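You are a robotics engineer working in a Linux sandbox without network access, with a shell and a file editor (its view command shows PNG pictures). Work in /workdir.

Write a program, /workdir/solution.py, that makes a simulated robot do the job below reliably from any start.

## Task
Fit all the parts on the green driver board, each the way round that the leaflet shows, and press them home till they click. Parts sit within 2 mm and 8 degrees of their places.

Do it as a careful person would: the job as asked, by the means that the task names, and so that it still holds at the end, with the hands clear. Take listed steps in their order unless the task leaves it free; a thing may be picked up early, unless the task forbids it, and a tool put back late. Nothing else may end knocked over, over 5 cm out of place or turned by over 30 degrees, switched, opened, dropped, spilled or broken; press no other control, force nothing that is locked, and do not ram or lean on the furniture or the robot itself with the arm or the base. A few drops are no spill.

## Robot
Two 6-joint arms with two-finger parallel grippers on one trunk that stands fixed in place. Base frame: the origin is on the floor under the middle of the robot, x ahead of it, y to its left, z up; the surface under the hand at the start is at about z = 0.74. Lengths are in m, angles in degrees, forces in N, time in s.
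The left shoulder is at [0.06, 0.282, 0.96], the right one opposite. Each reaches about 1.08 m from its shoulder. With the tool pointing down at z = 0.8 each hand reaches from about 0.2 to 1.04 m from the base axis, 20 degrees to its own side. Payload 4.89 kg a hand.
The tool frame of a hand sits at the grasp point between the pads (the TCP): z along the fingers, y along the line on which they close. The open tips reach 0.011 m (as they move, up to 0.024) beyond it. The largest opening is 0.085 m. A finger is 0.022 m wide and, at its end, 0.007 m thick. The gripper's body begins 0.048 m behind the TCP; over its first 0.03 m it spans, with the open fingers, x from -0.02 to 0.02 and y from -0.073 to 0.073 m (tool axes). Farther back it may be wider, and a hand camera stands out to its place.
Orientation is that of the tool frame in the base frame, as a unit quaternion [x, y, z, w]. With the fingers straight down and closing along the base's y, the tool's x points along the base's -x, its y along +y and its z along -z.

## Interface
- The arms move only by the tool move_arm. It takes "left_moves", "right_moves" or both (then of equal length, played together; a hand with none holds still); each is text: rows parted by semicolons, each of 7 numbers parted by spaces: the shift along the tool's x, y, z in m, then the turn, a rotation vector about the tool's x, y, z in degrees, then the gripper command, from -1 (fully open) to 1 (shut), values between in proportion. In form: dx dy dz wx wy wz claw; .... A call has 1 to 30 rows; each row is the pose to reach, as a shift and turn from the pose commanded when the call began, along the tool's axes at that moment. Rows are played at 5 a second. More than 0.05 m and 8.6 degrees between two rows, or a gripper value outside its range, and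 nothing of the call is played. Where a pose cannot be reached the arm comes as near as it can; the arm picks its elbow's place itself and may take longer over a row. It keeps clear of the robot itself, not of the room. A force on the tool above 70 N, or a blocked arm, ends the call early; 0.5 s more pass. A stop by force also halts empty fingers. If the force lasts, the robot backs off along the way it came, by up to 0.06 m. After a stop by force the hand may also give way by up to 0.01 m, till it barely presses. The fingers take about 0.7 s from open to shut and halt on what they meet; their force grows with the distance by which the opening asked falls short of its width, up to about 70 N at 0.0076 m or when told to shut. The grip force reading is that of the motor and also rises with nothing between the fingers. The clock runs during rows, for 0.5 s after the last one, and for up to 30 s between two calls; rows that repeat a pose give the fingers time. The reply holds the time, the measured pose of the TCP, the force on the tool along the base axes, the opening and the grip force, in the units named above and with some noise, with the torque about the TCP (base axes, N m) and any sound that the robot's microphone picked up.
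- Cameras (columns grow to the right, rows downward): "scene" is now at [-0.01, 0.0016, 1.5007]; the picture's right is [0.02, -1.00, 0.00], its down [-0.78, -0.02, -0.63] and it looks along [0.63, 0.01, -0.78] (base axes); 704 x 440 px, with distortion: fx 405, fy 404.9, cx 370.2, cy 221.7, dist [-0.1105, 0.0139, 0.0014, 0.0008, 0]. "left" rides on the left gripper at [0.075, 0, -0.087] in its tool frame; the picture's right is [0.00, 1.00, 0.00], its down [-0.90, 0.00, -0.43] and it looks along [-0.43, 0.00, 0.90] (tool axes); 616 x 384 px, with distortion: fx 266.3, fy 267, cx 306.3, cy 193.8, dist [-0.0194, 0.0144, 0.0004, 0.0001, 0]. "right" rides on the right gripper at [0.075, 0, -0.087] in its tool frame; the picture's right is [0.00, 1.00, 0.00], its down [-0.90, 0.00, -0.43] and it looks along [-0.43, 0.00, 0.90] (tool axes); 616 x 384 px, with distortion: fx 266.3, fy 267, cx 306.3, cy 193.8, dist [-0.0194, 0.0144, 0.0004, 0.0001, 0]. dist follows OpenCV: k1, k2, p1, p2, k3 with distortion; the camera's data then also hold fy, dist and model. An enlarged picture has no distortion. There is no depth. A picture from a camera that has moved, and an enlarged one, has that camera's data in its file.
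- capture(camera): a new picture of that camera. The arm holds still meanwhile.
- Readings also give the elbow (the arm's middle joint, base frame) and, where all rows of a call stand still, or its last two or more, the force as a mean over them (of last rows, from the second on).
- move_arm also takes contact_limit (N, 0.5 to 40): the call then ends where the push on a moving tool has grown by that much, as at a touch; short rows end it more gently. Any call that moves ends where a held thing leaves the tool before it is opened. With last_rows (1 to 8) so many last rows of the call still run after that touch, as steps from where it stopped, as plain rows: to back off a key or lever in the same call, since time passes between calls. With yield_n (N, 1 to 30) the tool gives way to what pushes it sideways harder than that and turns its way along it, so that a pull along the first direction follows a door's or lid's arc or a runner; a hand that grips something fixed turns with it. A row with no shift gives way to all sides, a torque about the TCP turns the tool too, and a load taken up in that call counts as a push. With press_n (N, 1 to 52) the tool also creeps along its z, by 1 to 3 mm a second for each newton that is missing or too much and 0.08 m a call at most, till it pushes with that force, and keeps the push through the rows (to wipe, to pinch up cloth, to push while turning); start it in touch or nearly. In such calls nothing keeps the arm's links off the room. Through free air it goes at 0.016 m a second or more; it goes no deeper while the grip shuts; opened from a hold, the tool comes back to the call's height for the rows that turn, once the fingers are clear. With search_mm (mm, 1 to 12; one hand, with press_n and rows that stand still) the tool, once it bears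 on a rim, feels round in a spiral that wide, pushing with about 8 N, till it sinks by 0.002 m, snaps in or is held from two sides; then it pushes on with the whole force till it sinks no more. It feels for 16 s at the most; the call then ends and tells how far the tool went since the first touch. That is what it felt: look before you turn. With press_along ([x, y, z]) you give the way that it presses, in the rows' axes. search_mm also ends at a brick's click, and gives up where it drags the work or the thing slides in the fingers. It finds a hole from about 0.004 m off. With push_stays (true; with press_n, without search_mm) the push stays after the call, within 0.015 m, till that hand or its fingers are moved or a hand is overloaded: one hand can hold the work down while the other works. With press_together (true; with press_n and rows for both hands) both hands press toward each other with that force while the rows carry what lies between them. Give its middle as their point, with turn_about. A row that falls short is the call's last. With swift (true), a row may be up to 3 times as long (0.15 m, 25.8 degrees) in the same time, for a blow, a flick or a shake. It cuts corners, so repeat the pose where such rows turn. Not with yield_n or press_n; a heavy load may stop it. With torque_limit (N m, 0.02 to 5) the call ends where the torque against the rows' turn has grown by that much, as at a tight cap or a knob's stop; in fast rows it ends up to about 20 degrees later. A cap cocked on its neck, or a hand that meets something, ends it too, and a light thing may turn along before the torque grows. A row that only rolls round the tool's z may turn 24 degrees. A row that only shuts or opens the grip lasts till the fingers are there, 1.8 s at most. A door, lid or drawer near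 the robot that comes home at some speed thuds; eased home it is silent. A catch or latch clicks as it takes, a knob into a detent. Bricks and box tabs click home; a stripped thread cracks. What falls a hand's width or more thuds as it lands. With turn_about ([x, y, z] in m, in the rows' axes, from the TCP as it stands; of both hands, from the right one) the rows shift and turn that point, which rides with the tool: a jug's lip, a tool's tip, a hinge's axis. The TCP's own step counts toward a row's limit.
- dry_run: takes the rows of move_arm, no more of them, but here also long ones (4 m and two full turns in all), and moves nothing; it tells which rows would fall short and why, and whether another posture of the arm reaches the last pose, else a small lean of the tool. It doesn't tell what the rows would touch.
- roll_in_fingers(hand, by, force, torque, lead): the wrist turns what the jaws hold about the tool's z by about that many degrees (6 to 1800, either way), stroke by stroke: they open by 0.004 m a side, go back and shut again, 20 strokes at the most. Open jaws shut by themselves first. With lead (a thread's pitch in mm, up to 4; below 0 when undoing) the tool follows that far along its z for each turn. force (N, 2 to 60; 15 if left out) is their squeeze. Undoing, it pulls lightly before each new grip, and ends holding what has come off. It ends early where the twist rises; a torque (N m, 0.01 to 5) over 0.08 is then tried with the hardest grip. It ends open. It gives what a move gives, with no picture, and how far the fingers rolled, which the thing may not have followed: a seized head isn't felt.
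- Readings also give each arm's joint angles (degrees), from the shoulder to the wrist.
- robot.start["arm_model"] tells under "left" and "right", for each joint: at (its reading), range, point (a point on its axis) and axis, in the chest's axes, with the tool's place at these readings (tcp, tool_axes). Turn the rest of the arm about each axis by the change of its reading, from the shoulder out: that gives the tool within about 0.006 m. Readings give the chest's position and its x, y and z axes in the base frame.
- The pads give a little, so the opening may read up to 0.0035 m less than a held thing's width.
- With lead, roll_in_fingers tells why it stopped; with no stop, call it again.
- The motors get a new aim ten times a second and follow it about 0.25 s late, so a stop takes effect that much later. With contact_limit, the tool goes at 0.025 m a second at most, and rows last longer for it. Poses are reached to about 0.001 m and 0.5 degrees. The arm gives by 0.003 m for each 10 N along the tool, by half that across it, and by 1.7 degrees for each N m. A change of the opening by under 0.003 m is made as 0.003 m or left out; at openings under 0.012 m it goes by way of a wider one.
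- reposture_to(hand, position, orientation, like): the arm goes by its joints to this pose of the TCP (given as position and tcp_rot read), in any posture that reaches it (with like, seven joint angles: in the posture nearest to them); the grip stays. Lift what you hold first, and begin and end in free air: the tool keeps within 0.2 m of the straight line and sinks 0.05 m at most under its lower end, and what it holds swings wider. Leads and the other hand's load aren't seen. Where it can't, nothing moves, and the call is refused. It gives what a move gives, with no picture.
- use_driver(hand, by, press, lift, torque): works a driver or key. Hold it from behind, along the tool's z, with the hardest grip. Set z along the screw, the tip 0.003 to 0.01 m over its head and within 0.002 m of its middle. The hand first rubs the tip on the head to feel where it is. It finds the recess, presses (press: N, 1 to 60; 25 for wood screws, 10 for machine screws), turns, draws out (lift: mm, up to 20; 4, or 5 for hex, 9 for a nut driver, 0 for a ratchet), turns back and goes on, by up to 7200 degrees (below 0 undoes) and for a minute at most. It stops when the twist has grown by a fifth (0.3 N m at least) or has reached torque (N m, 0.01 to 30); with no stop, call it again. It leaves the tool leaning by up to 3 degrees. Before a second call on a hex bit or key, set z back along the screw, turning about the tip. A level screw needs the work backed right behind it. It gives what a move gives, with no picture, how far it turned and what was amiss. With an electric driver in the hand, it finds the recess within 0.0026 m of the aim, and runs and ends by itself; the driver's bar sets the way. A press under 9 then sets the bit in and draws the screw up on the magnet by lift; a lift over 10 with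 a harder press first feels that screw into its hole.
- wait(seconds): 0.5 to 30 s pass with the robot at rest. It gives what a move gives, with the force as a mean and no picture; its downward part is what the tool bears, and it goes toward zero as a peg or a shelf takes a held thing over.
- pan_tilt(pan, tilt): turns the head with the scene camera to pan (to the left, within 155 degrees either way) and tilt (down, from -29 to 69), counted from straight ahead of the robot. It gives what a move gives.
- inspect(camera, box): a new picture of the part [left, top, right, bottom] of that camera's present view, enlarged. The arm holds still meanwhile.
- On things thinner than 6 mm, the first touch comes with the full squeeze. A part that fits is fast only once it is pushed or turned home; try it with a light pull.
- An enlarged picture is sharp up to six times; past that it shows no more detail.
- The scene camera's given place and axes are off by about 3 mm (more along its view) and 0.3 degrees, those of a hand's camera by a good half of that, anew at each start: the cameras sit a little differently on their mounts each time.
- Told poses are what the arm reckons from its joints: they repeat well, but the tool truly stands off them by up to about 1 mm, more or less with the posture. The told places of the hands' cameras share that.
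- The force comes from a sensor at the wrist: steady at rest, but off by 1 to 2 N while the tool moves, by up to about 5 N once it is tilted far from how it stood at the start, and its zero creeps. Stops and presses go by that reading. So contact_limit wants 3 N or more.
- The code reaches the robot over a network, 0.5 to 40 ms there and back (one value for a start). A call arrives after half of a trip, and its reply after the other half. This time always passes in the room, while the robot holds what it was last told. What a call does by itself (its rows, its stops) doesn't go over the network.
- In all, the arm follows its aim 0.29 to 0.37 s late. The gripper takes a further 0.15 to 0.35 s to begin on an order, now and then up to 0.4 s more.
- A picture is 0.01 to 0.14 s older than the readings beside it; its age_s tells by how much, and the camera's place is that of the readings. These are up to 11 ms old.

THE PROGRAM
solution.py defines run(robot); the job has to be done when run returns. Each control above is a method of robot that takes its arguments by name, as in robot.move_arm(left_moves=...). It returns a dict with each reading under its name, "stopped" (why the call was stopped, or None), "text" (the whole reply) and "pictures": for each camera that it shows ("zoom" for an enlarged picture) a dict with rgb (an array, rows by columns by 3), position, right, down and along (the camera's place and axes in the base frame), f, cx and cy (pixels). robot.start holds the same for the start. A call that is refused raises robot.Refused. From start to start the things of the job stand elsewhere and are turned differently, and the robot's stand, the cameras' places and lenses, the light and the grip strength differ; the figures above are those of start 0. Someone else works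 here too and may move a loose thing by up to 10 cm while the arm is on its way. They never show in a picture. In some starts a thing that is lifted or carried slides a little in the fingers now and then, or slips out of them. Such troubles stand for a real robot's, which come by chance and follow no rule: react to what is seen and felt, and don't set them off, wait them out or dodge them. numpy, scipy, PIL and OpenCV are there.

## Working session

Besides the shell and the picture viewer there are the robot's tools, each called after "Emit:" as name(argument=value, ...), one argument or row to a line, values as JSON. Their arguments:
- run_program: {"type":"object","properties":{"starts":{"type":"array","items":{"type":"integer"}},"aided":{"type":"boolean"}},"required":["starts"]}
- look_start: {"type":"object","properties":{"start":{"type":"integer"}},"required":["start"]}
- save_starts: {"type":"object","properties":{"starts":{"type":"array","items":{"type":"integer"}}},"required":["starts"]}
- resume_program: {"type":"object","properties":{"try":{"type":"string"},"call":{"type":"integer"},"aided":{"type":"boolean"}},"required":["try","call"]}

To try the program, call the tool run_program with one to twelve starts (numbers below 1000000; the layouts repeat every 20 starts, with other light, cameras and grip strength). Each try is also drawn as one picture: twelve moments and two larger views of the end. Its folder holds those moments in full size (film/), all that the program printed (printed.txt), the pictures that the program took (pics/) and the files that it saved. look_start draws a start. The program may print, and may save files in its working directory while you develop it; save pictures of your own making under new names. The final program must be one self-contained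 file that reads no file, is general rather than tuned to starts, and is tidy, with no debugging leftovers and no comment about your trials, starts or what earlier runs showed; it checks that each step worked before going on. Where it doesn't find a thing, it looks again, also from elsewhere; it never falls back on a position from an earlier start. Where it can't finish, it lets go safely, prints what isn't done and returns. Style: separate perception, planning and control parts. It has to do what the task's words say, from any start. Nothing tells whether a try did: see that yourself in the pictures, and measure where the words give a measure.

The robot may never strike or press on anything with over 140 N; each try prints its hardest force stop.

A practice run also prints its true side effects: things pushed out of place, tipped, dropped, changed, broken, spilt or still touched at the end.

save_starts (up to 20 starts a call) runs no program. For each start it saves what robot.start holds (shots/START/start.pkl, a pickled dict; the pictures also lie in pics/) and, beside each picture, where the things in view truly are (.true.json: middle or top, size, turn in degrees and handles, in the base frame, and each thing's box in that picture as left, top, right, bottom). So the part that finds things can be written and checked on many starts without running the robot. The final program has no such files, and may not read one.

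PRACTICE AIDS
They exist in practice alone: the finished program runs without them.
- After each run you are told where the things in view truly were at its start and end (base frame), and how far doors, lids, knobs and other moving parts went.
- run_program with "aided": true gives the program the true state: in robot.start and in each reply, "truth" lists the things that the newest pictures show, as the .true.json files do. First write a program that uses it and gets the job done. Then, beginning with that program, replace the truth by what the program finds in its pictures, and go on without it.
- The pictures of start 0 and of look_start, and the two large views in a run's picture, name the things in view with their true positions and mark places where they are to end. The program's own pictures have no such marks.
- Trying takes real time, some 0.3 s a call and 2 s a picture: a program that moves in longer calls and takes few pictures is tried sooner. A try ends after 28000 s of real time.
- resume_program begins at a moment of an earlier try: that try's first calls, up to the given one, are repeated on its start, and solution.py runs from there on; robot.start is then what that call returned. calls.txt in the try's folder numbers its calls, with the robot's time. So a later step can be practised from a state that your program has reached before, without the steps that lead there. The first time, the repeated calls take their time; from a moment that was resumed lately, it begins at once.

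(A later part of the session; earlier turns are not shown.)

```bash
cd /workdir; cat src/e_scene.py
```

```text
# ======================================================================================
# Perception: the camera, the board and the parts
# ======================================================================================

@dataclass(eq=False)
class Thing:
    """A loose thing.  Its kind and pose are known once it has been looked at closely."""
    colour: int
    outline: np.ndarray
    kind: Kind = None
    pose: np.ndarray = None

    @property
    def middle(self):
        if self.kind:
            return apply(self.pose, self.kind.shape.middle)
        return (self.outline.min(0) + self.outline.max(0)) / 2

    @property
    def length(self):
        return np.linalg.norm(self.outline[:, None, :2] - self.outline[None, :, :2], axis=2).max()


def corners_of(solid):
    low, high = solid.bounds
    return (low + high) / 2 + CORNERS * (high - low)


def edge_support(shape, pose, views, tolerance):
    """The share of a shape's outline that has an edge within about that many mm."""
    shares = []
    for view in views:
        centre = apply(pose, shape.middle)
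        layer = view.at_grain(0.2, centre)
        edges = find_edges(shape, pose, layer, 4, fine=True)
        if edges is not None:
            misses = edges.offsets * layer.grain(centre) / tolerance
            shares.append(np.exp(-misses ** 2) * ramp(edges.strengths, 0.03, 0.15))
    return float(np.hstack(shares).mean()) if shares else 0.0


def find_camera_fix(views, tool):
    """From pictures of the open fingers: (how well they fit, the camera's true pose in its told one)."""
    pads, camera = Shape(pad_solids(85.1)), views[0].camera
    fits = []
    for start in itertools.product((-1.5, 1.5), (-1.5, 1.5), (-3, 0, 3)):
        pose = fit_pose(pads, tool @ shift(start), views, ((0.7, 6, 3), (0.35, 5, 2), (0.12, 5, 3)),
                        (3, 3, 3, 0.1, 0.1, 0.1), pivot=camera[:3, 3])
        fits.append((edge_support(pads, pose, views, 0.25), pose))
    support, pose = max(fits, key=lambda fit: fit[0])
    return support, inverse(camera) @ tool @ inverse(pose) @ camera


def calibrate(fix, tool, finger_views, board, board_views):
    """From a first fix and pictures of the board from all round: (camera's fix, fingers' offset, board's pose)."""
    bodies = [(Shape(pad_solids(85.1)), tool, finger_views, (1.5, 1.5, 0.4, 0.02, 0.02, 0.02)),
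              (board_shape([]), board, board_views, (10, 10, 0.03, 0.02, 0.02, 3))]
    fix, (fingers, board) = fit_camera(bodies, fix, ((0.8, 7, 4), (0.4, 5, 3), (0.25, 4, 4)))
    return fix, shift((inverse(tool) @ fingers)[:2, 3], 0), board


def white_balance(views, board):
    """Gains that give the mat its usual colour in these pictures."""
    points = apply(board, [(x, y, MAT_TOP) for x in range(-300, 300, 6) for y in range(-150, 150, 6)
                           if abs(x) > 135 or abs(y) > 95])
    samples = [sample(view.rgb, view.project(points)[None])[0][view.shows(view.project(points))] for view in views]
    grey = np.median(np.vstack(samples), axis=0)
    return np.float32(grey[1] * np.array([0.94, 1, 1.02]) / grey)


def board_shape(fitted):
    """The board with the parts that are on it."""
    parts = [Solid(apply(seat.pose, solid.points), solid.colour, solid.rounding) for seat in fitted
             for solid in seat.kind.solids if solid.bounds[1, 2] + seat.kind.seat_height > SOCKET_TOP + 0.1]
    return Shape(BOARD_SOLIDS + parts)


def find_board(views):
    """The board's pose from wide pictures, or None."""
    shape = board_shape([])
    guesses = []
    for view in views:
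        green = cv2.morphologyEx(np.uint8((view.maps[GREEN] > 0.5) & view.seen), cv2.MORPH_CLOSE, np.ones((5, 5)))
        count, _, stats, centres = cv2.connectedComponentsWithStats(cv2.erode(green, np.ones((7, 7))))
        guesses += [(stats[i, cv2.CC_STAT_AREA], view, centres[i]) for i in range(1, count)]
    attitudes = [turn(Z, heading) for heading in range(0, 360, 6)]
    for _, view, pixel in sorted(guesses, key=lambda guess: -guess[0])[:3]:
        guess = view.on_level(pixel, TABLE_HEIGHT + shape.middle[2])
        fits = []
        for _, pose in match_attitudes(shape, attitudes, [view], guess, 70, grain=2.5)[:4]:
            pose = fit_pose(shape, pose, views, ((2.5, 6, 5), (1.2, 5, 5)), (20, 20, 2, 0.1, 0.1, 10))
            fits.append((*rate_pose(shape, pose, [view]), pose))
        _, quality, pose = max(fits, key=lambda fit: fit[0])
        if quality > 0.42:
            return pose
    return None


def find_things(views, board):
    """Blobs of the parts' colours on the table and the mat."""
    found = []
    for view in views:
        grain = view.grain(view.on_level(view.size / 2, board[2, 3]))
        fixed = [apply(board, corners_of(solid)) for solid in [BOARD_SOLIDS[0], BASE_PLATE] + STANDS]
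        allowed = view.seen & ~view.mask([np.vstack(fixed[:2])], 2 / grain)
        allowed &= view.mask([apply(board, corners_of(block(PALE, -3, -95, 674, 530, 0, 0)))], 0)
        value = view.rgb.max(2)
        surround = cv2.medianBlur(np.uint8(np.clip(value, 0, 255)), int(32 / grain) * 2 + 1)
        vivid = (view.maps[BLUE:YELLOW + 1].max(0) > 0.5) & (np.ptp(view.rgb, axis=2) > 0.13 * surround) & allowed
        dark = (value < 0.68 * surround) & allowed & ~view.mask(fixed[2:], 3 / grain)
        blobs = cv2.morphologyEx(np.uint8(vivid | dark), cv2.MORPH_CLOSE, round_kernel(4 / grain))
        blobs = filled(blobs, 300 / grain ** 2)
        blobs = cv2.morphologyEx(blobs, cv2.MORPH_OPEN, round_kernel(4.5 / grain))
        count, labels = cv2.connectedComponents(blobs)
        for label in range(1, count):
            inside = labels == label
            areas = {colour: (inside & vivid & (view.maps[colour] > 0.5)).sum() * grain ** 2 for colour in HUES}
            colour = max(areas, key=lambda c: areas[c] * (8 if c == RED else 1))
            if areas[colour] < (6 if colour == RED else 40):
                colour = DARK
            pixels = cv2.convexHull(cv2.findNonZero(np.uint8(inside)))[:, 0]
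            level = board[2, 3] + 9 + floor_at(board, view.on_level(pixels.mean(0), board[2, 3] + 12))
            thing = Thing(colour, np.array([view.on_level(pixel, level) for pixel in pixels]))
            cut = not (view.shows(pixels, 2).all() and view.seen[cv2.dilate(np.uint8(inside), None) > 0].all())
            area = inside.sum() * grain ** 2
            if thing.length < 90 and area > 50 and (colour != DARK or (area > 150 and thing.length < 40)):
                found.append((cut, view.ray(pixels.mean(0))[2], thing))
    things = []
    for cut, _, thing in sorted(found, key=lambda entry: entry[:2]):
        if all(np.linalg.norm(thing.middle - other.middle) > (24 if cut else 15) for other in things):
            things.append(thing)
    return things


def floor_at(board, point):
    """Height of the mat or the table under a point, above the table."""
    return MAT_TOP if np.all(np.abs(apply(inverse(board), point)[:2]) < MAT.bounds[1, :2]) else 0


def round_kernel(diameter):
    return cv2.getStructuringElement(cv2.MORPH_ELLIPSE, (int(diameter / 2) * 2 + 1,) * 2)


def filled(mask, largest):
    """A mask with its holes up to that area filled."""
    _, labels, stats, _ = cv2.connectedComponentsWithStats(1 - mask, connectivity=4)
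    return mask | np.uint8(stats[labels, cv2.CC_STAT_AREA] < largest)


def attitudes_of(kind):
    """Ways in which a part may lie, each at several headings."""
    ups = [Z, -Z, *kind.sides, *[up for up in (X, -X, Y, -Y) if all(up @ side < 0.9 for side in kind.sides)]]
    attitudes = []
    for index, up in enumerate(ups):
        if any(angle_between(apply(same, up), other) < 20 for same in kind.symmetries for other in ups[:index]):
            continue
        span = 360 / kind.ways_round if index < 2 else 360
        attitudes += [turn(Z, heading) @ align(up, Z) for heading in np.arange(0, span, 15)]
    return attitudes


def variants_of(kind, pose):
    """A pose turned over in the ways that leave a part looking much the same."""
    middle = kind.shape.middle
    return [pose @ about(middle, turn(axis, angle)) for axis, angle in ((Z, 180), (X, 180), (Y, 180), (Z, 90), (Z, -90))]


def recognise(kinds, views, guess):
    """Which of the kinds lies near a point, and how: (kind, pose, quality)."""
    fits = []
    for kind in kinds:
        tried = []
        for _, pose in match_attitudes(kind.shape, attitudes_of(kind), views, guess, 14):
            if all(np.linalg.norm(turn_between(pose, other)) > 20 for other in tried):
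                tried.append(pose)
                pose = fit_pose(kind.shape, pose, views)
                fits.append((*rate_pose(kind.shape, pose, views), kind, pose))
            if len(tried) == 4:
                break
    _, _, kind, best = max(fits, key=lambda fit: fit[0])
    for pose in [best] + variants_of(kind, best):
        pose = fit_pose(kind.shape, pose, views)
        fits.append((*rate_pose(kind.shape, pose, views), kind, pose))
    _, quality, kind, pose = max(fits, key=lambda fit: fit[0])
    if kind is KNOB and angle_between(pose[:3, 2], Z) > 10:
        across = apply(inverse(pose), pose[:3, 3] + np.cross(Z, pose[:3, 2]))
        pose = pose @ turn(Z, np.degrees(np.arctan2(across[1], across[0])))
    return kind, pose, quality


def confirm(kind, pose, view):
    """A lying part's pose as one more picture shows it, or None if it is not there."""
    seen = fit_pose(kind.shape, pose, [view], ((0.5, 6, 3), *NEAR_FIT), (3, 3, 0.4, 1, 1, 4))
    moved = np.linalg.norm(apply(seen, kind.shape.middle) - apply(pose, kind.shape.middle))
    return seen if moved < 4 and rate_pose(kind.shape, seen, [view])[1] > GOOD_FIT else None


def find_in_hand(kind, held, tool, view):
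    """A held part's pose in the tool's frame and the quality of the fit.  The pads fix three of its freedoms."""
    pose = fit_pose(kind.shape, tool @ held, [view], WIDE_FIT, (2, 0.4, 0.8, 0.5, 5, 0.5), tool)
    return inverse(tool) @ pose, rate_pose(kind.shape, pose, [view])[1]


def refine_board(board, fitted, view):
    """The board's pose as a closer picture shows it, and the quality of the fit."""
    shape = board_shape(fitted)
    centre = view.on_level(view.size / 2, board[2, 3] + SOCKET_TOP)
    pose = fit_pose(shape, board, [view], ((0.7, 6, 3), (0.35, 5, 2), (0.2, 4, 3)), (5, 5, 1, 0.2, 0.2, 2), pivot=centre)
    return pose, edge_support(shape, pose, [view], 0.4)


GOOD_FIT = 0.3
```

```bash
cd /workdir; cat src/f_planning.py src/g_control.py
```

```text
# ======================================================================================
# Planning
# ======================================================================================

class Chain:
    """An arm's geometry: a turret, two links in an upright plane and an offset wrist."""

    def __init__(self, start, side):
        model = start["arm_model"][side]
        points = np.array(model["point"]) * 1000 + np.array(start["chest position"]) * 1000
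        axes = np.array(model["axis"])
        tcp = np.array(model["tcp"]) * 1000 + np.array(start["chest position"]) * 1000

        def across(a, b):
            return np.linalg.norm(np.cross(points[b] - points[a], axes[1]))

        self.base = points[0]
        self.outward = np.sign(self.base[1])
        self.upper_arm, self.forearm = across(1, 3), across(3, 4)
        self.offset = (points[6] - points[0]) @ axes[1]
        self.tool_length = (points[5] - tcp) @ -np.array(model["tool_axes"][2])
        self.wrist_link = abs((points[6] - points[5]) @ axes[5])
        self.roll_limit = model["range"][6][1] - 6

    def wrist(self, places, directions):
        """For tools at places, pointing in directions: the wrist, the plane's normal and the wrist link's way."""
        wrist = places - self.tool_length * directions
        flat = wrist[..., :2] - self.base[:2]
        distance = np.maximum(np.linalg.norm(flat, axis=-1), abs(self.offset) + 1)
        heading = np.arctan2(flat[..., 1], flat[..., 0]) - np.arcsin(self.offset / distance)
        normal = np.stack([-np.sin(heading), np.cos(heading), 0 * heading], axis=-1)
        link = np.cross(directions, normal)
        return wrist, normal, link / np.linalg.norm(link, axis=-1, keepdims=True)

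    def roll(self, poses):
        _, _, link = self.wrist(poses[..., :3, 3], poses[..., :3, 2])
        return np.degrees(np.arctan2((poses[..., :3, 1] * link).sum(-1), -(poses[..., :3, 0] * link).sum(-1)))

    def tool(self, place, direction, roll):
        _, _, link = self.wrist(place, direction)
        return frame(-link, np.cross(link, direction), direction, place) @ turn(Z, roll)

    def survey(self, poses):
        """For each tool pose: how much reach is left (negative if out of bounds), and the wrist's joints."""
        wrist, normal, link = self.wrist(poses[:, :3, 3], poses[:, :3, 2])
        joint = wrist - self.wrist_link * link
        forearm_end = joint - self.offset * normal
        stretch = np.linalg.norm(forearm_end - self.base, axis=1)
        spare = np.minimum(self.upper_arm + self.forearm - 8 - stretch, stretch - 230)
        allowed = (np.abs(self.roll(poses)) < self.roll_limit) & (np.abs((poses[:, :3, 2] * normal).sum(1)) < 0.93)
        allowed &= (np.minimum(wrist[:, 1] * self.outward, poses[:, 1, 3] * self.outward) > -280) & (wrist[:, 0] > 260)
        return np.where(allowed, spare, -1), np.stack([wrist, joint, forearm_end], axis=1)


def surface_points(solid, spacing):
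    low, high = solid.bounds
    grid = np.array(np.meshgrid(*[np.linspace(a, b, int(np.ceil((b - a) / spacing)) + 1) for a, b in zip(low, high)]))
    grid = grid.reshape(3, -1).T
    return grid[(np.isclose(grid, low) | np.isclose(grid, high)).any(1)]


TIGHT, SNUG, ROOMY, WIDE, ARM = range(5)
SIDE_MARGINS = (1.2, 3.5, 6, 12, 62)
TOP_MARGINS = np.array([0.4, 0.4, 2, 3, 62])


@cache
def hand_points(gap):
    """Points on the hand, and for each the margin that it needs."""
    pads, plates, links = np.array(finger_solids(gap)).reshape(3, 2)
    groups = ((pads, 3, TIGHT), (plates, 5, SNUG), (links, 8, ROOMY), (HAND_SOLIDS, 16, WIDE))
    points = [(surface_points(solid, spacing), margin) for solids, spacing, margin in groups for solid in solids]
    return np.vstack([p for p, _ in points]), np.hstack([np.full(len(p), margin) for p, margin in points])


class Terrain:
    """Height maps of all that stands on the table, each widened by a margin."""
    CORNER, SIZE = np.array([0, -900]), np.array([1400, 1800])

    def __init__(self, board, fitted, things):
        solids = [*board_shape(fitted).solids, BASE_PLATE, MAT, *STANDS, *KEEP_OUT]
        outlines = [apply(board, corners_of(solid)) for solid in solids]
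        for thing in things:
            if thing.kind:
                outlines += [apply(thing.pose, corners_of(solid)) for solid in thing.kind.solids]
            else:
                outlines.append(np.vstack([thing.outline + (x, y, 15) for x in (-3, 3) for y in (-3, 3)]))
        self.table = board[2, 3]
        self.maps = np.full((len(SIDE_MARGINS), *self.SIZE), self.table, np.float32)
        for points in sorted(outlines, key=lambda points: points[:, 2].max()):
            hull = cv2.convexHull(np.round((points[:, :2] - self.CORNER)[:, ::-1] * 8).astype(np.int32))
            for heights, margin in zip(self.maps, SIDE_MARGINS):
                cv2.fillConvexPoly(heights, hull, points[:, 2].max(), shift=3)
                cv2.polylines(heights, [hull], True, points[:, 2].max(), round(2 * margin - 0.5), shift=3)

    def height(self, points, margins):
        cells = np.clip(np.rint(points[..., :2] - self.CORNER).astype(np.int32), 0, self.SIZE - 1)
        return self.maps[margins, cells[..., 0], cells[..., 1]]

    def room(self, points, margins):
        """For each set of points, the least height that any has to spare."""
        return (points[..., 2] - self.height(points, margins) - TOP_MARGINS[margins]).min(-1)


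def placed(poses, points):
    """The points as each of the poses puts them."""
    return points @ poses[:, :3, :3].transpose(0, 2, 1) + poses[:, None, :3, 3]


def pose_costs(chain, terrain, poses, gap):
    """What speaks against each tool pose; infinite where it is out of reach or touches something."""
    spare, joints = chain.survey(poses)
    costs = np.where((spare > 0) & (terrain.room(joints, ARM) > 0), ramp(spare, 40, 0), np.inf)
    live = np.flatnonzero(costs < np.inf)
    points, margins = hand_points(round(gap))
    for first in range(0, len(live), 200):
        chosen = live[first:first + 200]
        world = placed(poses[chosen], points)
        fingers, body = margins <= SNUG, margins > SNUG
        room = terrain.room(world[:, body], margins[body])
        touches = (terrain.room(world[:, fingers], margins[fingers]) < 0) | (room < 0)
        cramped = terrain.room(world[:, fingers], margins[fingers] + 1) < -1.7
        costs[chosen] += np.where(touches, np.inf, 0.6 * cramped + 0.6 * ramp(room, 15, 0))
    return costs


@cache
def grips_of(kind):
    """For each of a kind's holds: (hold, tool poses in the part's frame, their costs)."""
    grips = []
    for hold in kind.holds:
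        height = hold.top - hold.bottom
        face = np.array([(x, z) for x in np.linspace(-1, 1, 9) * hold.half_length * 8 / 9
                         for z in np.linspace(-0.5, 0.5, 7) * height * 6 / 7])
        area = 2 * hold.half_length * height
        tip = tip_reach(hold.width)
        centre = shift(*hold.middle, hold.bottom + height / 2) @ turn(Z, hold.heading) @ frame(Y, X, -Z)
        offsets = np.array([(x, 0, z) for x in np.arange(-10, 11, 2) for z in np.append(np.arange(0.5, 7, 0.5), range(7, 17))])
        pad = np.array([(x, 0, tip - z) for x in (-11, 11) for z in (0, 38)])
        poses, costs = [], []
        for lean in range(-175, 181, 5):
            swing = turn(Y, lean)
            points = apply(inverse(swing), np.insert(face, 1, 0, axis=1)) - offsets[:, None]
            beyond = np.maximum(np.stack([np.abs(points[..., 0]) - 7, points[..., 2] + 4]), 0)
            touching = np.hypot(*beyond) < 4
            cover = touching.mean(1) * area / min(area, 120)
            lever = np.linalg.norm(touching @ face, axis=1) / np.maximum(touching.sum(1), 1)
            tools = centre @ swing @ np.array([shift(offset - tip * Z) for offset in offsets])
            keep = (cover > 0.3) & (placed(tools, pad)[..., 2].min(1) > hold.lowest)
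            cost = 3 * ramp(cover, 1, 0) ** 2 + 0.1 * lever + 0.03 * np.abs(offsets[:, 0]) + 0.02 * offsets[:, 2]
            poses += [tools[keep], tools[keep] @ turn(Z, 180)]
            costs += [cost[keep]] * 2
        grips.append((hold, np.vstack(poses), np.hstack(costs) + (0.3 if hold is not kind.holds[0] else 0)))
    return grips


FINGER_PLAY = 6


@cache
def tip_points(gap):
    """A few points on the fingertips, for a first sifting of grips."""
    tip = tip_reach(gap)
    return np.array([(x, side * (gap / 2 + y), tip - z) for side in (-1, 1) for y in (0, 6.6)
                     for x, z in ((-11, 0), (-4, 0), (4, 0), (11, 0), (-11, 7), (11, 7), (-11, 14), (11, 14))])


def lean_of(tools):
    return np.degrees(np.arccos(np.clip(-tools[..., 2, 2], -1, 1)))


def tips_clear(terrain, tools, width):
    """Which tool poses are not too flat and have room for the fingertips, open or shut."""
    clear = lean_of(tools) < 66
    for gap in (width, width + FINGER_PLAY):
        clear[clear] = terrain.room(placed(tools[clear], tip_points(gap)), TIGHT) > 0
    return clear


@dataclass
class Move:
    """Take a part with one arm and bring it to a target pose."""
    side: str
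    hold: Hold
    grip: np.ndarray
    target: np.ndarray
    seats: bool
    cost: float


def best_move(chains, terrain, kind, pose, goals, seats, max_lean=66):
    """The cheapest way to bring a part to one of the goals, or None.

    Each goal is (cost, target poses); its targets differ only in ways that leave the fingertips
    the same room, so the first of them stands for all in sifting the grips.
    """
    best = None
    for hold, grips, grip_costs in grips_of(kind):
        gap = hold.width + FINGER_PLAY
        takeable = np.flatnonzero(tips_clear(terrain, pose @ grips, hold.width))
        for goal_cost, targets in goals:
            tools = targets[0] @ grips[takeable]
            chosen = takeable[tips_clear(terrain, tools, hold.width) & (lean_of(tools) <= max_lean)]
            leans = lean_of(pose @ grips[chosen]), lean_of(targets[0] @ grips[chosen])
            costs = goal_cost + grip_costs[chosen] + sum((lean / 70) ** 2 for lean in leans)
            _, ways = np.unique(np.round(grips[chosen, :3, :3].reshape(-1, 9), 2), axis=0, return_inverse=True)
            few = [i for way in np.unique(ways) for i in sorted(np.flatnonzero(ways == way), key=costs.__getitem__)[:3]]
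            chosen, costs = chosen[few], costs[few]
            for side, chain in chains.items():
                totals = costs + pose_costs(chain, terrain, pose @ grips[chosen], gap)
                totals += 0.4 * ramp(-chain.outward * pose[1, 3], -100, 300)
                for i in np.argsort(totals)[:12]:
                    if totals[i] >= (best.cost if best else np.inf):
                        break
                    tools = targets @ grips[chosen[i]]
                    effort = np.linalg.norm(targets[:, :2, 3] - pose[:2, 3], axis=1) / 1000
                    effort += np.abs(chain.roll(tools) - chain.roll(pose @ grips[chosen[i]])) / 1000
                    ends = totals[i] + effort + pose_costs(chain, terrain, tools, gap)
                    if ends.min() < (best.cost if best else np.inf):
                        best = Move(side, hold, grips[chosen[i]], targets[ends.argmin()], seats, ends.min())
    return best


def resting(kind, up, place, heading):
    """The pose of a part that has an axis up and its lowest point on a place's level, its middle above that."""
    attitude = turn(Z, heading) @ align(up, Z)
    lowest = min(apply(attitude, solid.points)[:, 2].min() - solid.rounding for solid in kind.solids)
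    return shift(place[:2] - apply(attitude, kind.shape.middle)[:2], place[2] - lowest) @ attitude


def free_places(board, terrain):
    """Places on the bare table before the mat with nothing near them."""
    places = apply(board, [(x, y, 0) for y in (-215, -265) for x in range(-210, 211, 70)])
    places = places[places[:, 0] > 370]
    ring = np.array([(r * np.cos(a), r * np.sin(a), 0) for r in (0, 20, 38) for a in np.arange(12) * np.pi / 6])
    return places[terrain.height(places[:, None] + ring, WIDE).max(1) < terrain.table + 1]


def plan_move(chains, terrain, board, kind, pose, seat):
    """The next move that brings a part nearer to its seat, or None."""
    seated = [(0, (board @ seat.pose @ same)[None]) for same in kind.symmetries[::3 if kind is KNOB else 1]]
    move = best_move(chains, terrain, kind, pose, seated, True, 2 if kind.spare_lean else 50)
    places = free_places(board, terrain)
    if move or not len(places):
        return move

    def goal(cost, up):
        return cost, np.array([resting(kind, up, place, heading) for place in places for heading in range(0, 360, 30)])

    upright = [goal(lean / 12, apply(turn(Y, sign * lean), Z)) for lean in kind.spare_lean for sign in {1, -1 if lean else 1}]
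    on_side = [goal(0, up) for up in {tuple(np.round(apply(same, unit(side)), 3)) for side in kind.sides
                                      for same in kind.symmetries[:1 if kind is KNOB else None]}]
    return (best_move(chains, terrain, kind, pose, upright, False)
            or best_move(chains, terrain, kind, pose, on_side, False))


def straight(start, end, step=45, swing=8):
    """Poses along the straight way between two poses."""
    count = max(np.linalg.norm(end[:3, 3] - start[:3, 3]) / step, np.linalg.norm(turn_between(start, end)) / swing)
    count = max(1, int(np.ceil(count)))
    return [blend(start, end, (i + 1) / count) for i in range(count)]


def route(chain, terrain, start, end, gap, load=None):
    """Poses that lead from one tool pose to another, as low as the terrain allows."""
    shares = np.linspace(0, 1, 61)[:, None]
    places = start[:3, 3] + shares * (end[:3, 3] - start[:3, 3])
    directions = start[:3, 2] + shares * (end[:3, 2] - start[:3, 2])
    rolls = chain.roll(start) + shares[:, 0] * (chain.roll(end) - chain.roll(start))
    poses = np.array([chain.tool(place, unit(way), roll) for place, way, roll in zip(places, directions, rolls)])
    points, _ = hand_points(round(gap))
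    points = points[::3] if load is None else np.vstack([points[::3], load])
    needed = poses[:, 2, 3] + 6 - np.minimum(terrain.room(placed(poses, points), WIDE),
                                             terrain.room(chain.survey(poses)[1], ARM))
    poses[:, 2, 3] = np.maximum(poses[:, 2, 3], needed.max())
    rows = straight(start, poses[0]) if poses[0, 2, 3] > start[2, 3] + 1 else []
    rows += rows[-1:]
    last = poses[0]
    for pose, following in zip(poses[1:], poses[2:]):
        if np.linalg.norm(following[:3, 3] - last[:3, 3]) > 46 or np.linalg.norm(turn_between(last, following)) > 8.3:
            rows += straight(last, pose, 48, 8.4)
            last = pose
    rows += straight(last, poses[-1], 48, 8.4)
    if poses[-1, 2, 3] > end[2, 3] + 1:
        rows += [poses[-1]] + straight(poses[-1], end)
    return rows + [end]


def viewpoints(chains, mounts, terrain, point):
    """An arm and two tool poses, a quarter turn apart, from which its camera has a clear view of a point."""
    options = []
    for side, chain in chains.items():
        for height in (75, 110, 160):
            tools = np.array([shift(point + height * Z) @ turn(Z, heading) @ frame(-X, Y, -Z) @ shift(10, 0, 0)
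                              for heading in range(0, 360, 15)])
            cameras = (tools @ mounts[side])[:, :3, 3]
            sight = point + 4 * Z + (cameras - point)[:, None] * np.linspace(0.1, 0.9, 20)[:, None]
            costs = pose_costs(chain, terrain, tools, VIEWING_GAP) + 2 * (terrain.room(sight, ROOMY) < 0)
            rolls = chain.roll(tools)
            costs += np.abs(rolls) / 400 + height / 100 + 0.4 * ramp(-chain.outward * point[1], -100, 300)
            options += [(costs[i] + costs[i - 6], side, tools[i], tools[i - 6]) for i in range(24)
                        if abs(rolls[i] - rolls[i - 6]) < 180]
    cost, side, *tools = min(options, key=lambda option: option[0])
    return (side, tools) if cost < np.inf else None


VIEWING_GAP = 50


# ======================================================================================
# Control
# ======================================================================================

def camera_pose(picture):
    pose = frame(picture["right"], picture["down"], picture["along"], np.array(picture["position"]) * 1000)
    pose[:3, :3] = Rotation.from_matrix(pose[:3, :3]).as_matrix()
    return pose


class Arm:
    """One arm with its gripper and its camera."""

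    def __init__(self, robot, side):
        self.robot, self.side = robot, side
        self.read(robot.start)
        self.opening = 85
        picture = robot.start["pictures"][side]
        self.mount = inverse(self.pose) @ camera_pose(picture)
        self.lens = picture["f"], np.array([picture["cx"], picture["cy"]]), np.array(picture["rgb"].shape[1::-1])
        self.camera_fix = np.eye(4)
        self.white = np.ones(3, np.float32)

    def read(self, reply):
        self.pose = shift(np.array(reply[f"{self.side}_position"]) * 1000)
        self.pose[:3, :3] = Rotation.from_quat(reply[f"{self.side}_tcp_rot"]).as_matrix()
        self.gap = reply[f"{self.side}_finger_gap"] * 1000
        self.force = np.array(reply[f"{self.side}_wrist_force"])
        self.reply = reply

    def play(self, poses, **options):
        """Go through the poses, one a row.  Returns why the arm stopped early, or None."""
        claw = np.clip(1 - self.opening / 42.5, -1, 1)
        for first in range(0, len(poses), 30):
            start = poses[first - 1] if first else self.pose
            rows = [(*(inverse(start) @ pose)[:3, 3] / 1000, *turn_between(start, pose), claw)
                    for pose in poses[first:first + 30]]
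            text = "; ".join(" ".join(f"{value:.5f}" for value in row) for row in rows)
            self.read(self.robot.move_arm(**{f"{self.side}_moves": text}, **options))
            if self.reply["stopped"]:
                return self.reply["stopped"]
        return None

    def go(self, pose, step=45, **options):
        return self.play(straight(self.pose, pose, step) + [pose], **options)

    def set_opening(self, opening):
        self.opening = opening
        self.play([self.pose])

    def look(self, point, width, covers=None):
        """An enlarged picture round a point, that many mm wide there."""
        f, centre, size = self.lens
        local = apply(inverse(self.pose @ self.mount), point)
        half = np.clip(width / 2 * f / local[2], 52, size[0] / 2) * size / size[0]
        middle = np.clip(centre + f * local[:2] / local[2], half, size - half)
        return self.enlarge(np.hstack([middle - half, middle + half]), covers)

    def enlarge(self, box, covers=None):
        """A picture of a box of the camera's view.  Unless told otherwise, the fingers count as covering it."""
        picture = self.robot.inspect(camera=self.side, box=[int(round(edge)) for edge in box])["pictures"]["zoom"]
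        rgb = cv2.GaussianBlur(picture["rgb"].astype(np.float32) * self.white, (0, 0), 0.7)
        return Layer(rgb, camera_pose(picture) @ self.camera_fix, picture["f"], (picture["cx"], picture["cy"]),
                     self.fingers() if covers is None else covers)

    def fingers(self):
        return [apply(self.pose, corners_of(solid)) for solid in finger_solids(self.gap)]

    def lower(self, pose, force=3):
        """Go down to a pose gently.  Returns how far above it something stopped the hand."""
        near = shift(5 * Z) @ pose
        poses = straight(self.pose, near, 5) if self.pose[2, 3] > near[2, 3] + 1 else [self.pose]
        self.play(poses + straight(poses[-1], pose, 1.5) + [pose], contact_limit=force)
        return self.pose[2, 3] - pose[2, 3]

    def rise(self, height):
        return self.go(shift(height * Z) @ self.pose)

    def press(self, force, **options):
        """Push straight down with a force."""
        return self.play([self.pose] * 8, press_n=force, press_along=list(self.pose[:3, :3].T @ -Z), **options)

    def holds(self, width):
        return width - 4.5 < self.gap < width + 2
```

```bash
cd /workdir; cat src/h_job.py; cat dev/build.py dev/dbg.py; ls dev tmp runs
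```

```text
def upright_tool(x, y, z):
    return frame(-X, Y, -Z, (x, y, z))


class Job:
    """What is known of the table, and the steps of the work."""

    def __init__(self, robot):
        self.arms = {side: Arm(robot, side) for side in ("left", "right")}
        self.chains = {side: Chain(robot.start, side) for side in self.arms}
        self.board = None
        self.things = []
        self.fitted = []
        self.out = set(self.arms)

    # ---- Getting about

    def terrain(self, without=None):
        return Terrain(self.board, self.fitted, [thing for thing in self.things if thing is not without])

    def travel(self, arm, pose, load=None, without=None):
        """Move a hand over everything to a pose.  Returns whether it got there."""
        rows = route(self.chains[arm.side], self.terrain(without), arm.pose, pose, max(arm.gap, arm.opening), load)
        stopped = arm.play(rows)
        if not stopped and np.linalg.norm(arm.pose[:3, 3] - pose[:3, 3]) > 2:
            stopped = arm.go(pose)
        return not stopped and np.linalg.norm(arm.pose[:3, 3] - pose[:3, 3]) < 3

    def park(self, side):
        if side in self.out:
            self.travel(self.arms[side], upright_tool(370, 500 if side == 'left' else -370, 1100))
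            self.out.remove(side)

    def use(self, side):
        """An arm, with the other one out of its way."""
        for other in self.out - {side}:
            self.park(other)
        self.out.add(side)
        return self.arms[side]

    # ---- Finding things

    def set_up(self):
        """Find the board and the loose things, and gauge both cameras and the table's height."""
        for x in (600, 720, 480):
            views = {}
            for side, arm in self.arms.items():
                arm.go(upright_tool(x, 150 * self.chains[side].outward, 1120))
                views[side] = arm.enlarge((0, 0, *arm.lens[2]))
            self.board = find_board(list(views.values()))
            if self.board is not None:
                break
        else:
            return False
        for side, arm in self.arms.items():
            arm.white = white_balance([views[side]], self.board)
        self.stand_board(self.board, TABLE_HEIGHT)
        self.survey()
        heights = [self.gauge(side) for side in self.arms]
        self.stand_board(self.board, np.mean(heights))
        return True

    def stand_board(self, pose, table):
        """Take a pose for the board's, set level on the table."""
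        self.board = shift(pose[:2, 3], table) @ turn(Z, np.degrees(np.arctan2(pose[1, 0], pose[0, 0])))

    def survey(self, offset=(0, 0, 0)):
        """Look the table over from above.  Things that have not moved keep what is known of them."""
        views = []
        middle = self.board[:3, 3] + offset
        for ahead in (30, -195):
            for side in sorted(self.arms, key=lambda side: side not in self.out):
                arm = self.arms[side]
                arm.opening = 85
                self.out.add(side)
                self.travel(arm, upright_tool(*middle + (ahead, 175 * self.chains[side].outward, 290)))
                views.append(arm.enlarge((143, 20, 473, 226)))
        known = [thing for thing in self.things if thing.kind]
        self.things = [next((old for old in known if np.linalg.norm((old.middle - new.middle)[:2]) < 7), new)
                       for new in find_things(views, self.board)]

    def gauge(self, side):
        """Fix a camera's pose by its own fingertips against the bare table.  Returns the table's height by touch."""
        arm = self.use(side)
        places = sorted(free_places(self.board, self.terrain()),
                        key=lambda place: np.linalg.norm(place[:2] - (400, 100 * self.chains[side].outward)))
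        fixes = []
        for place in places[:3]:
            self.travel(arm, upright_tool(*place + 45 * Z))
            views = [arm.enlarge(box, ()) for box in ((130, 215, 250, 290), (365, 215, 485, 290))]
            fixes.append(find_camera_fix(views, arm.pose))
            if fixes[-1][0] > 0.65:
                break
        arm.camera_fix = max(fixes, key=lambda fix: fix[0])[1]
        arm.opening = 0
        arm.go(arm.pose)
        arm.lower(upright_tool(*arm.pose[:2, 3], self.board[2, 3] + tip_reach(0) - 8))
        table = arm.pose[2, 3] - tip_reach(0)
        arm.rise(20)
        return table

    def examine(self, thing):
        """Look at a thing closely from two sides.  It is forgotten if it is no part."""
        mounts = {side: arm.mount for side, arm in self.arms.items()}
        middle = thing.middle
        plan = viewpoints(self.chains, mounts, self.terrain(), middle)
        if plan:
            arm, chain = self.use(plan[0]), self.chains[plan[0]]
            arm.opening = VIEWING_GAP
            views = []
            for tool in sorted(plan[1], key=lambda tool: abs(chain.roll(tool) - chain.roll(arm.pose))):
                self.travel(arm, tool)
                views.append(arm.look(middle, 1.6 * thing.length + 40))
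            kind, pose, quality = recognise([kind for kind in KINDS if kind.colour == thing.colour], views, middle)
            if quality > GOOD_FIT:
                thing.kind, thing.pose = kind, pose
                return True
        self.things.remove(thing)
        return False

    def find(self, kind):
        """A loose part of a kind, with its pose and those of its neighbours known; None if none is seen."""
        for offset in (None, (0, 0, 0), (-50, 30, 40)):
            if offset:
                self.survey(offset)
            length = np.linalg.norm((kind.shape.high - kind.shape.low)[:2])
            candidates = [thing for thing in self.things if thing.colour == kind.colour and thing.kind in (None, kind)]
            for thing in sorted(candidates, key=lambda thing: abs(thing.length - length) if not thing.kind else -1):
                if (thing.kind or self.examine(thing)) and thing.kind is kind:
                    for other in list(self.things):
                        if not other.kind and np.linalg.norm(other.middle - thing.middle) < 25 + other.length:
                            self.examine(other)
                    return thing
        return None

    # ---- Handling parts

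    def take(self, thing, move):
        """Grip a part and lift it.  Returns its pose in the tool's frame, or None."""
        kind, arm = thing.kind, self.use(move.side)
        arm.opening = move.hold.width + FINGER_PLAY
        self.travel(arm, shift(28 * Z) @ thing.pose @ move.grip)
        pose = confirm(kind, thing.pose, arm.look(thing.middle, 60))
        if pose is None:
            return None
        tool = pose @ move.grip
        tool[2, 3] = (thing.pose @ move.grip)[2, 3]
        short = arm.lower(tool)
        if short > 2.5:
            arm.rise(30)
            return None
        if arm.reply["stopped"]:
            arm.go(shift(0.5 * Z) @ arm.pose)
        held = inverse(move.grip)
        held[[0, 2], 3] = (inverse(arm.pose) @ pose)[[0, 2], 3]
        arm.set_opening(0)
        if not arm.holds(move.hold.width):
            arm.set_opening(move.hold.width + 12)
            arm.rise(30)
            return None
        self.things.remove(thing)
        return held

    def carry(self, arm, kind, move, held, height):
        """Bring a held part to a height over its target.  Returns its pose in the hand as seen there, or None."""
        load = apply(held, np.vstack([corners_of(solid) for solid in kind.solids]))
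        if not self.travel(arm, shift(height * Z) @ move.target @ inverse(held), load) or not arm.holds(move.hold.width):
            return None
        return self.see_held(arm, kind, held)

    def see_held(self, arm, kind, held):
        view = arm.look(apply(arm.pose @ held, kind.shape.middle), 3 * kind.shape.radius, ())
        held, quality = find_in_hand(kind, held, arm.pose, view)
        return held

    def let_go(self, arm, width):
        arm.set_opening(width + FINGER_PLAY)
        arm.rise(25)

    def set_down(self, arm, kind, move, held):
        held = self.carry(arm, kind, move, held, 12)
        if held is None:
            return
        arm.lower(shift(-2 * Z) @ move.target @ inverse(held))
        pose = arm.pose @ held
        self.let_go(arm, move.hold.width)
        up = min([Z, *[apply(same, unit(side)) for side in kind.sides for same in kind.symmetries]],
                 key=lambda up: angle_between(pose[:3, :3] @ up, Z))
        pose = about(apply(pose, kind.shape.middle), align(pose[:3, :3] @ up, Z)) @ pose
        lowest = min(apply(pose, solid.points)[:, 2].min() - solid.rounding for solid in kind.solids)
        pose[2, 3] += self.board[2, 3] - lowest
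        self.things.append(Thing(kind.colour, apply(pose, kind.shape.points), kind, pose))

    def insert(self, arm, seat, move, held):
        kind = seat.kind
        way_round = inverse(self.board @ seat.pose) @ move.target
        entry = 45.3 - kind.seat_height if kind is KNOB else 6
        held = self.carry(arm, kind, move, held, entry + 6)
        if held is None:
            return False
        covers = arm.fingers() + [apply(arm.pose @ held, kind.shape.points)]
        board, quality = refine_board(self.board, self.fitted, arm.look(apply(self.board, seat.pose[:3, 3]), 130, covers))
        self.stand_board(board, self.board[2, 3])
        tool = board @ seat.pose @ way_round @ inverse(held)
        arm.go(shift((entry + 2) * Z) @ tool)
        arm.go(shift((entry + 2) * Z) @ tool)
        short = arm.lower(tool, 6)
        print('   lowered', round(short, 2), (arm.pose - tool)[:3, 3].round(2), arm.force, arm.reply['stopped'])
        if lean_of(tool) < 5:
            for force in (10, 20, 30, 40, 50):
                arm.press(force)
                print('   press', force, (arm.pose - tool)[:3, 3].round(2), arm.force, arm.gap, {k: v for k, v in arm.reply.items() if not k.startswith(('left', 'right', 'chest', 'head', 'pict', 'text', 'time'))})
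                if 'click' in arm.reply['text']:
                    print(arm.reply['text'][-600:])
                    break
        self.let_go(arm, move.hold.width)
        view = arm.look(apply(self.board, seat.pose[:3, 3]), 70)
        self.fitted.append(seat)
        return True

    def fit(self, seat):
        for _ in range(6):
            thing = self.find(seat.kind)
            if thing is None:
                return False
            move = plan_move(self.chains, self.terrain(thing), self.board, thing.kind, thing.pose, seat)
            if move is None:
                return False
            held = self.take(thing, move)
            if held is None:
                thing.kind = None
            elif move.seats:
                if self.insert(self.arms[move.side], seat, move, held):
                    return True
            else:
                self.set_down(self.arms[move.side], seat.kind, move, held)
        return False


def run(robot):
    job = Job(robot)
    job.set_up()
    for seat in SEATS:
        job.fit(seat)
    for side in job.arms:
        job.park(side)
import glob,sys
parts=[open(f).read() for f in sorted(glob.glob('/workdir/src/[a-z]_*.py'))]
for f in sys.argv[1:]: parts.append('\n\n'+open(f).read())
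if len(sys.argv)>1: parts.append('''
_run=run
def run(robot):
    try: _run(robot)
    except Exception:
        import traceback; print('CRASH',traceback.format_exc()); print('!! crash',traceback.format_exc()[-200:])
''')
open('/workdir/solution.py','w').write(''.join(parts))
import time as _time, pickle as _pickle, functools as _ft
_N=[0]; _JOB=[None]; _T0=_time.time()
def _t():
    j=_JOB[0]; return max(a.reply['time_s'] for a in j.arms.values()) if j else 0
_print=print
def print(*a,**k):
    _print(*a,**k) if a and str(a[0]).startswith(('Not done','!!')) else None
    with open('log.txt','a') as f: _print(f'{_t():6.1f}',*a,file=f)
def _pack(v): return dict(rgb=np.clip(v.rgb,0,255).astype(np.uint8),camera=v.camera,f=v.f,centre=v.centre,covers=v.covers)
def _save(tag,shape,pose,views,**extra):
    _N[0]+=1; ims=[]
    for v in views:
        im=v.rgb[:,:,::-1]; im=np.clip(255*(im/max(np.percentile(im,99.5),100))**0.8,0,255).astype(np.uint8).copy()
        o=outline_points(shape,pose,v,True) if pose is not None else None
        if o is not None:
            for p in o[1]: cv2.circle(im,(int(p[0]*16),int(p[1]*16)),14,(255,0,255),-1,cv2.LINE_AA,4)
        ims.append(cv2.resize(im,(616,385)))
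    name=f'd{_N[0]:03d}_{tag}'.replace(' ','')
    cv2.imwrite(name+'.jpg',np.hstack(ims)); _pickle.dump(dict(views=[_pack(v) for v in views],pose=pose,**extra),open(name+'.pkl','wb')); return name[:4]
def _r(x,n=1): return np.round(x,n).tolist()
def _diff(a,b,m=np.zeros(3)): return _r(apply(b,m)-apply(a,m),2),_r(a[:3,:3]@turn_between(a,b))
def _wrap(name,after,owner=None):
    old=getattr(owner,name) if owner else globals()[name]
    @_ft.wraps(old)
    def new(*a,**k):
        t=_time.process_time(); r=old(*a,**k); after(r,_time.process_time()-t,*a,**k); return r
    setattr(owner,name,new) if owner else globals().__setitem__(name,new)
_wrap('__init__',lambda r,t,s,robot:_JOB.__setitem__(0,s),Job)
_wrap('find_board',lambda r,t,views:print('board',None if r is None else _r(r[:3,3]),_save('board',board_shape([]),r,views),_r(t)))
_wrap('find_camera_fix',lambda r,t,views,tool:print('fix',_r(r[0],2),_r(r[1][:3,3],2),_save('fix',Shape(pad_solids(85.1)),views[0].camera@inverse(r[1])@inverse(views[0].camera)@tool,views,tool=tool)))
_wrap('gauge',lambda r,t,s,side:print('table',side,_r(r,2)),Job)
_wrap('find_things',lambda r,t,views,board,*a:print('things',len(r),[(x.colour,*_r(apply(inverse(board),x.middle)[:2],0),round(x.length)) for x in r],_save('survey',None,None,views,board=board)))
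_wrap('recognise',lambda r,t,kinds,views,guess:print('recognise',r[0].name,'q',_r(r[2],2),'at',_r(apply(r[1],r[0].shape.middle)),'off',_r(apply(r[1],r[0].shape.middle)-guess),'up',_r(r[1][2,:3],2),_save('rec_'+r[0].name,r[0].shape,r[1],views,guess=guess,kind=r[0].name),_r(t)))
def _c(r,t,kind,pose,view): print('  confirm',None if r is None else (_diff(pose,r,kind.shape.middle),_r(rate_pose(kind.shape,r,[view])[1],2)),_save('conf_'+kind.name,kind.shape,pose if r is None else r,[view],prior=pose,kind=kind.name))
_wrap('confirm',_c)
_wrap('find_in_hand',lambda r,t,kind,held,tool,view:print('  in hand',_diff(held,r[0],kind.shape.middle),_r(r[1],2),_save('held_'+kind.name,kind.shape,tool@r[0],[view],held=held,tool=tool,kind=kind.name)))
_wrap('refine_board',lambda r,t,board,fitted,view:print('  board',_diff(board,r[0],apply(inverse(board),view.on_level(view.size/2,776))),_r(r[1],2),_save('reg',board_shape(fitted),r[0],[view],prior=board,fitted=[SEATS.index(s) for s in fitted])))
def _p(r,t,chains,terrain,board,kind,pose,seat,*a):
    print('PLAN',kind.name,seat.label,None if r is None else (r.side,'seat' if r.seats else 'table','w',r.hold.width,'lean',_r(lean_of(pose@r.grip),0),_r(lean_of(r.target@r.grip),0),'cam',_r((pose@r.grip)[2,0],1),'up',_r(r.target[2,:3],2),'to',_r(r.target[:3,3],0),'cost',_r(r.cost,2)),_r(t))
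_wrap('plan_move',_p)
def _pl(r,t,s,poses,**o):
    if r and 'contact_limit' not in o: print('  STOP',s.side,r[:200])
    extra={k:v for k,v in s.reply.items() if not k.startswith(('left','right','chest','head','pict','text','time','stopped','truth','stops so','hardest'))}
    if extra: print('  reply',extra)
_wrap('play',_pl,Arm)
_wrap('lower',lambda r,t,s,pose,*a:print('  lower',_r(s.pose[:3,3]-pose[:3,3],2),_r(s.force),'touch' if s.reply['stopped'] else ''),Arm)
_wrap('set_opening',lambda r,t,s,o:print('  opening',_r(o),_r(s.gap),s.reply[s.side+'_gripper_force'],_r(s.force)),Arm)
_wrap('travel',lambda r,t,s,arm,pose,*a,**k:r or print('  travel failed',arm.side,_diff(pose,arm.pose),arm.reply[arm.side+'_joint angles'],arm.reply['text'][-300:]),Job)
dev:
base0.py
build.py
crop.py
data.py
dbg.py
e1.py
e2.py
e3.py
e4.py
e5.py
fitp.py
lg.sh
lib.py
mont.py
ortho.py
params.py
sh.py
t1.py
t10.py
t11.py
t12.py
t13.py
t14.py
t15.py
t16.py
t17.py
t18.py
t19.py
t2.py
t20.py
t21.py
t22.py
t3.py
t4.py
t5.py
t6.py
t7.py
t8.py
t9.py
util.py
x0.py
x1.py
x2.py

runs:
002_start1
003_start0
004_start0
005_start0
006_start0
007_start1
007_start17
007_start4
008_start1
008_start10
008_start12
008_start13
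008_start15
008_start17
008_start18
008_start4
008_start7
008_start8
009_start0
010_start0
010_start8
011_start2
011_start3
011_start5
011_start8
012_start2
012_start3
012_start8

tmp:
P.pkl
PB.pkl
a.png
b.png
cal.pkl
fix0.pkl
left0.png
left1.png
o0
o1
p0.pkl
poses0.pkl
poses1.pkl
right0.png
right1.png
scene0.png
scene1.png
```

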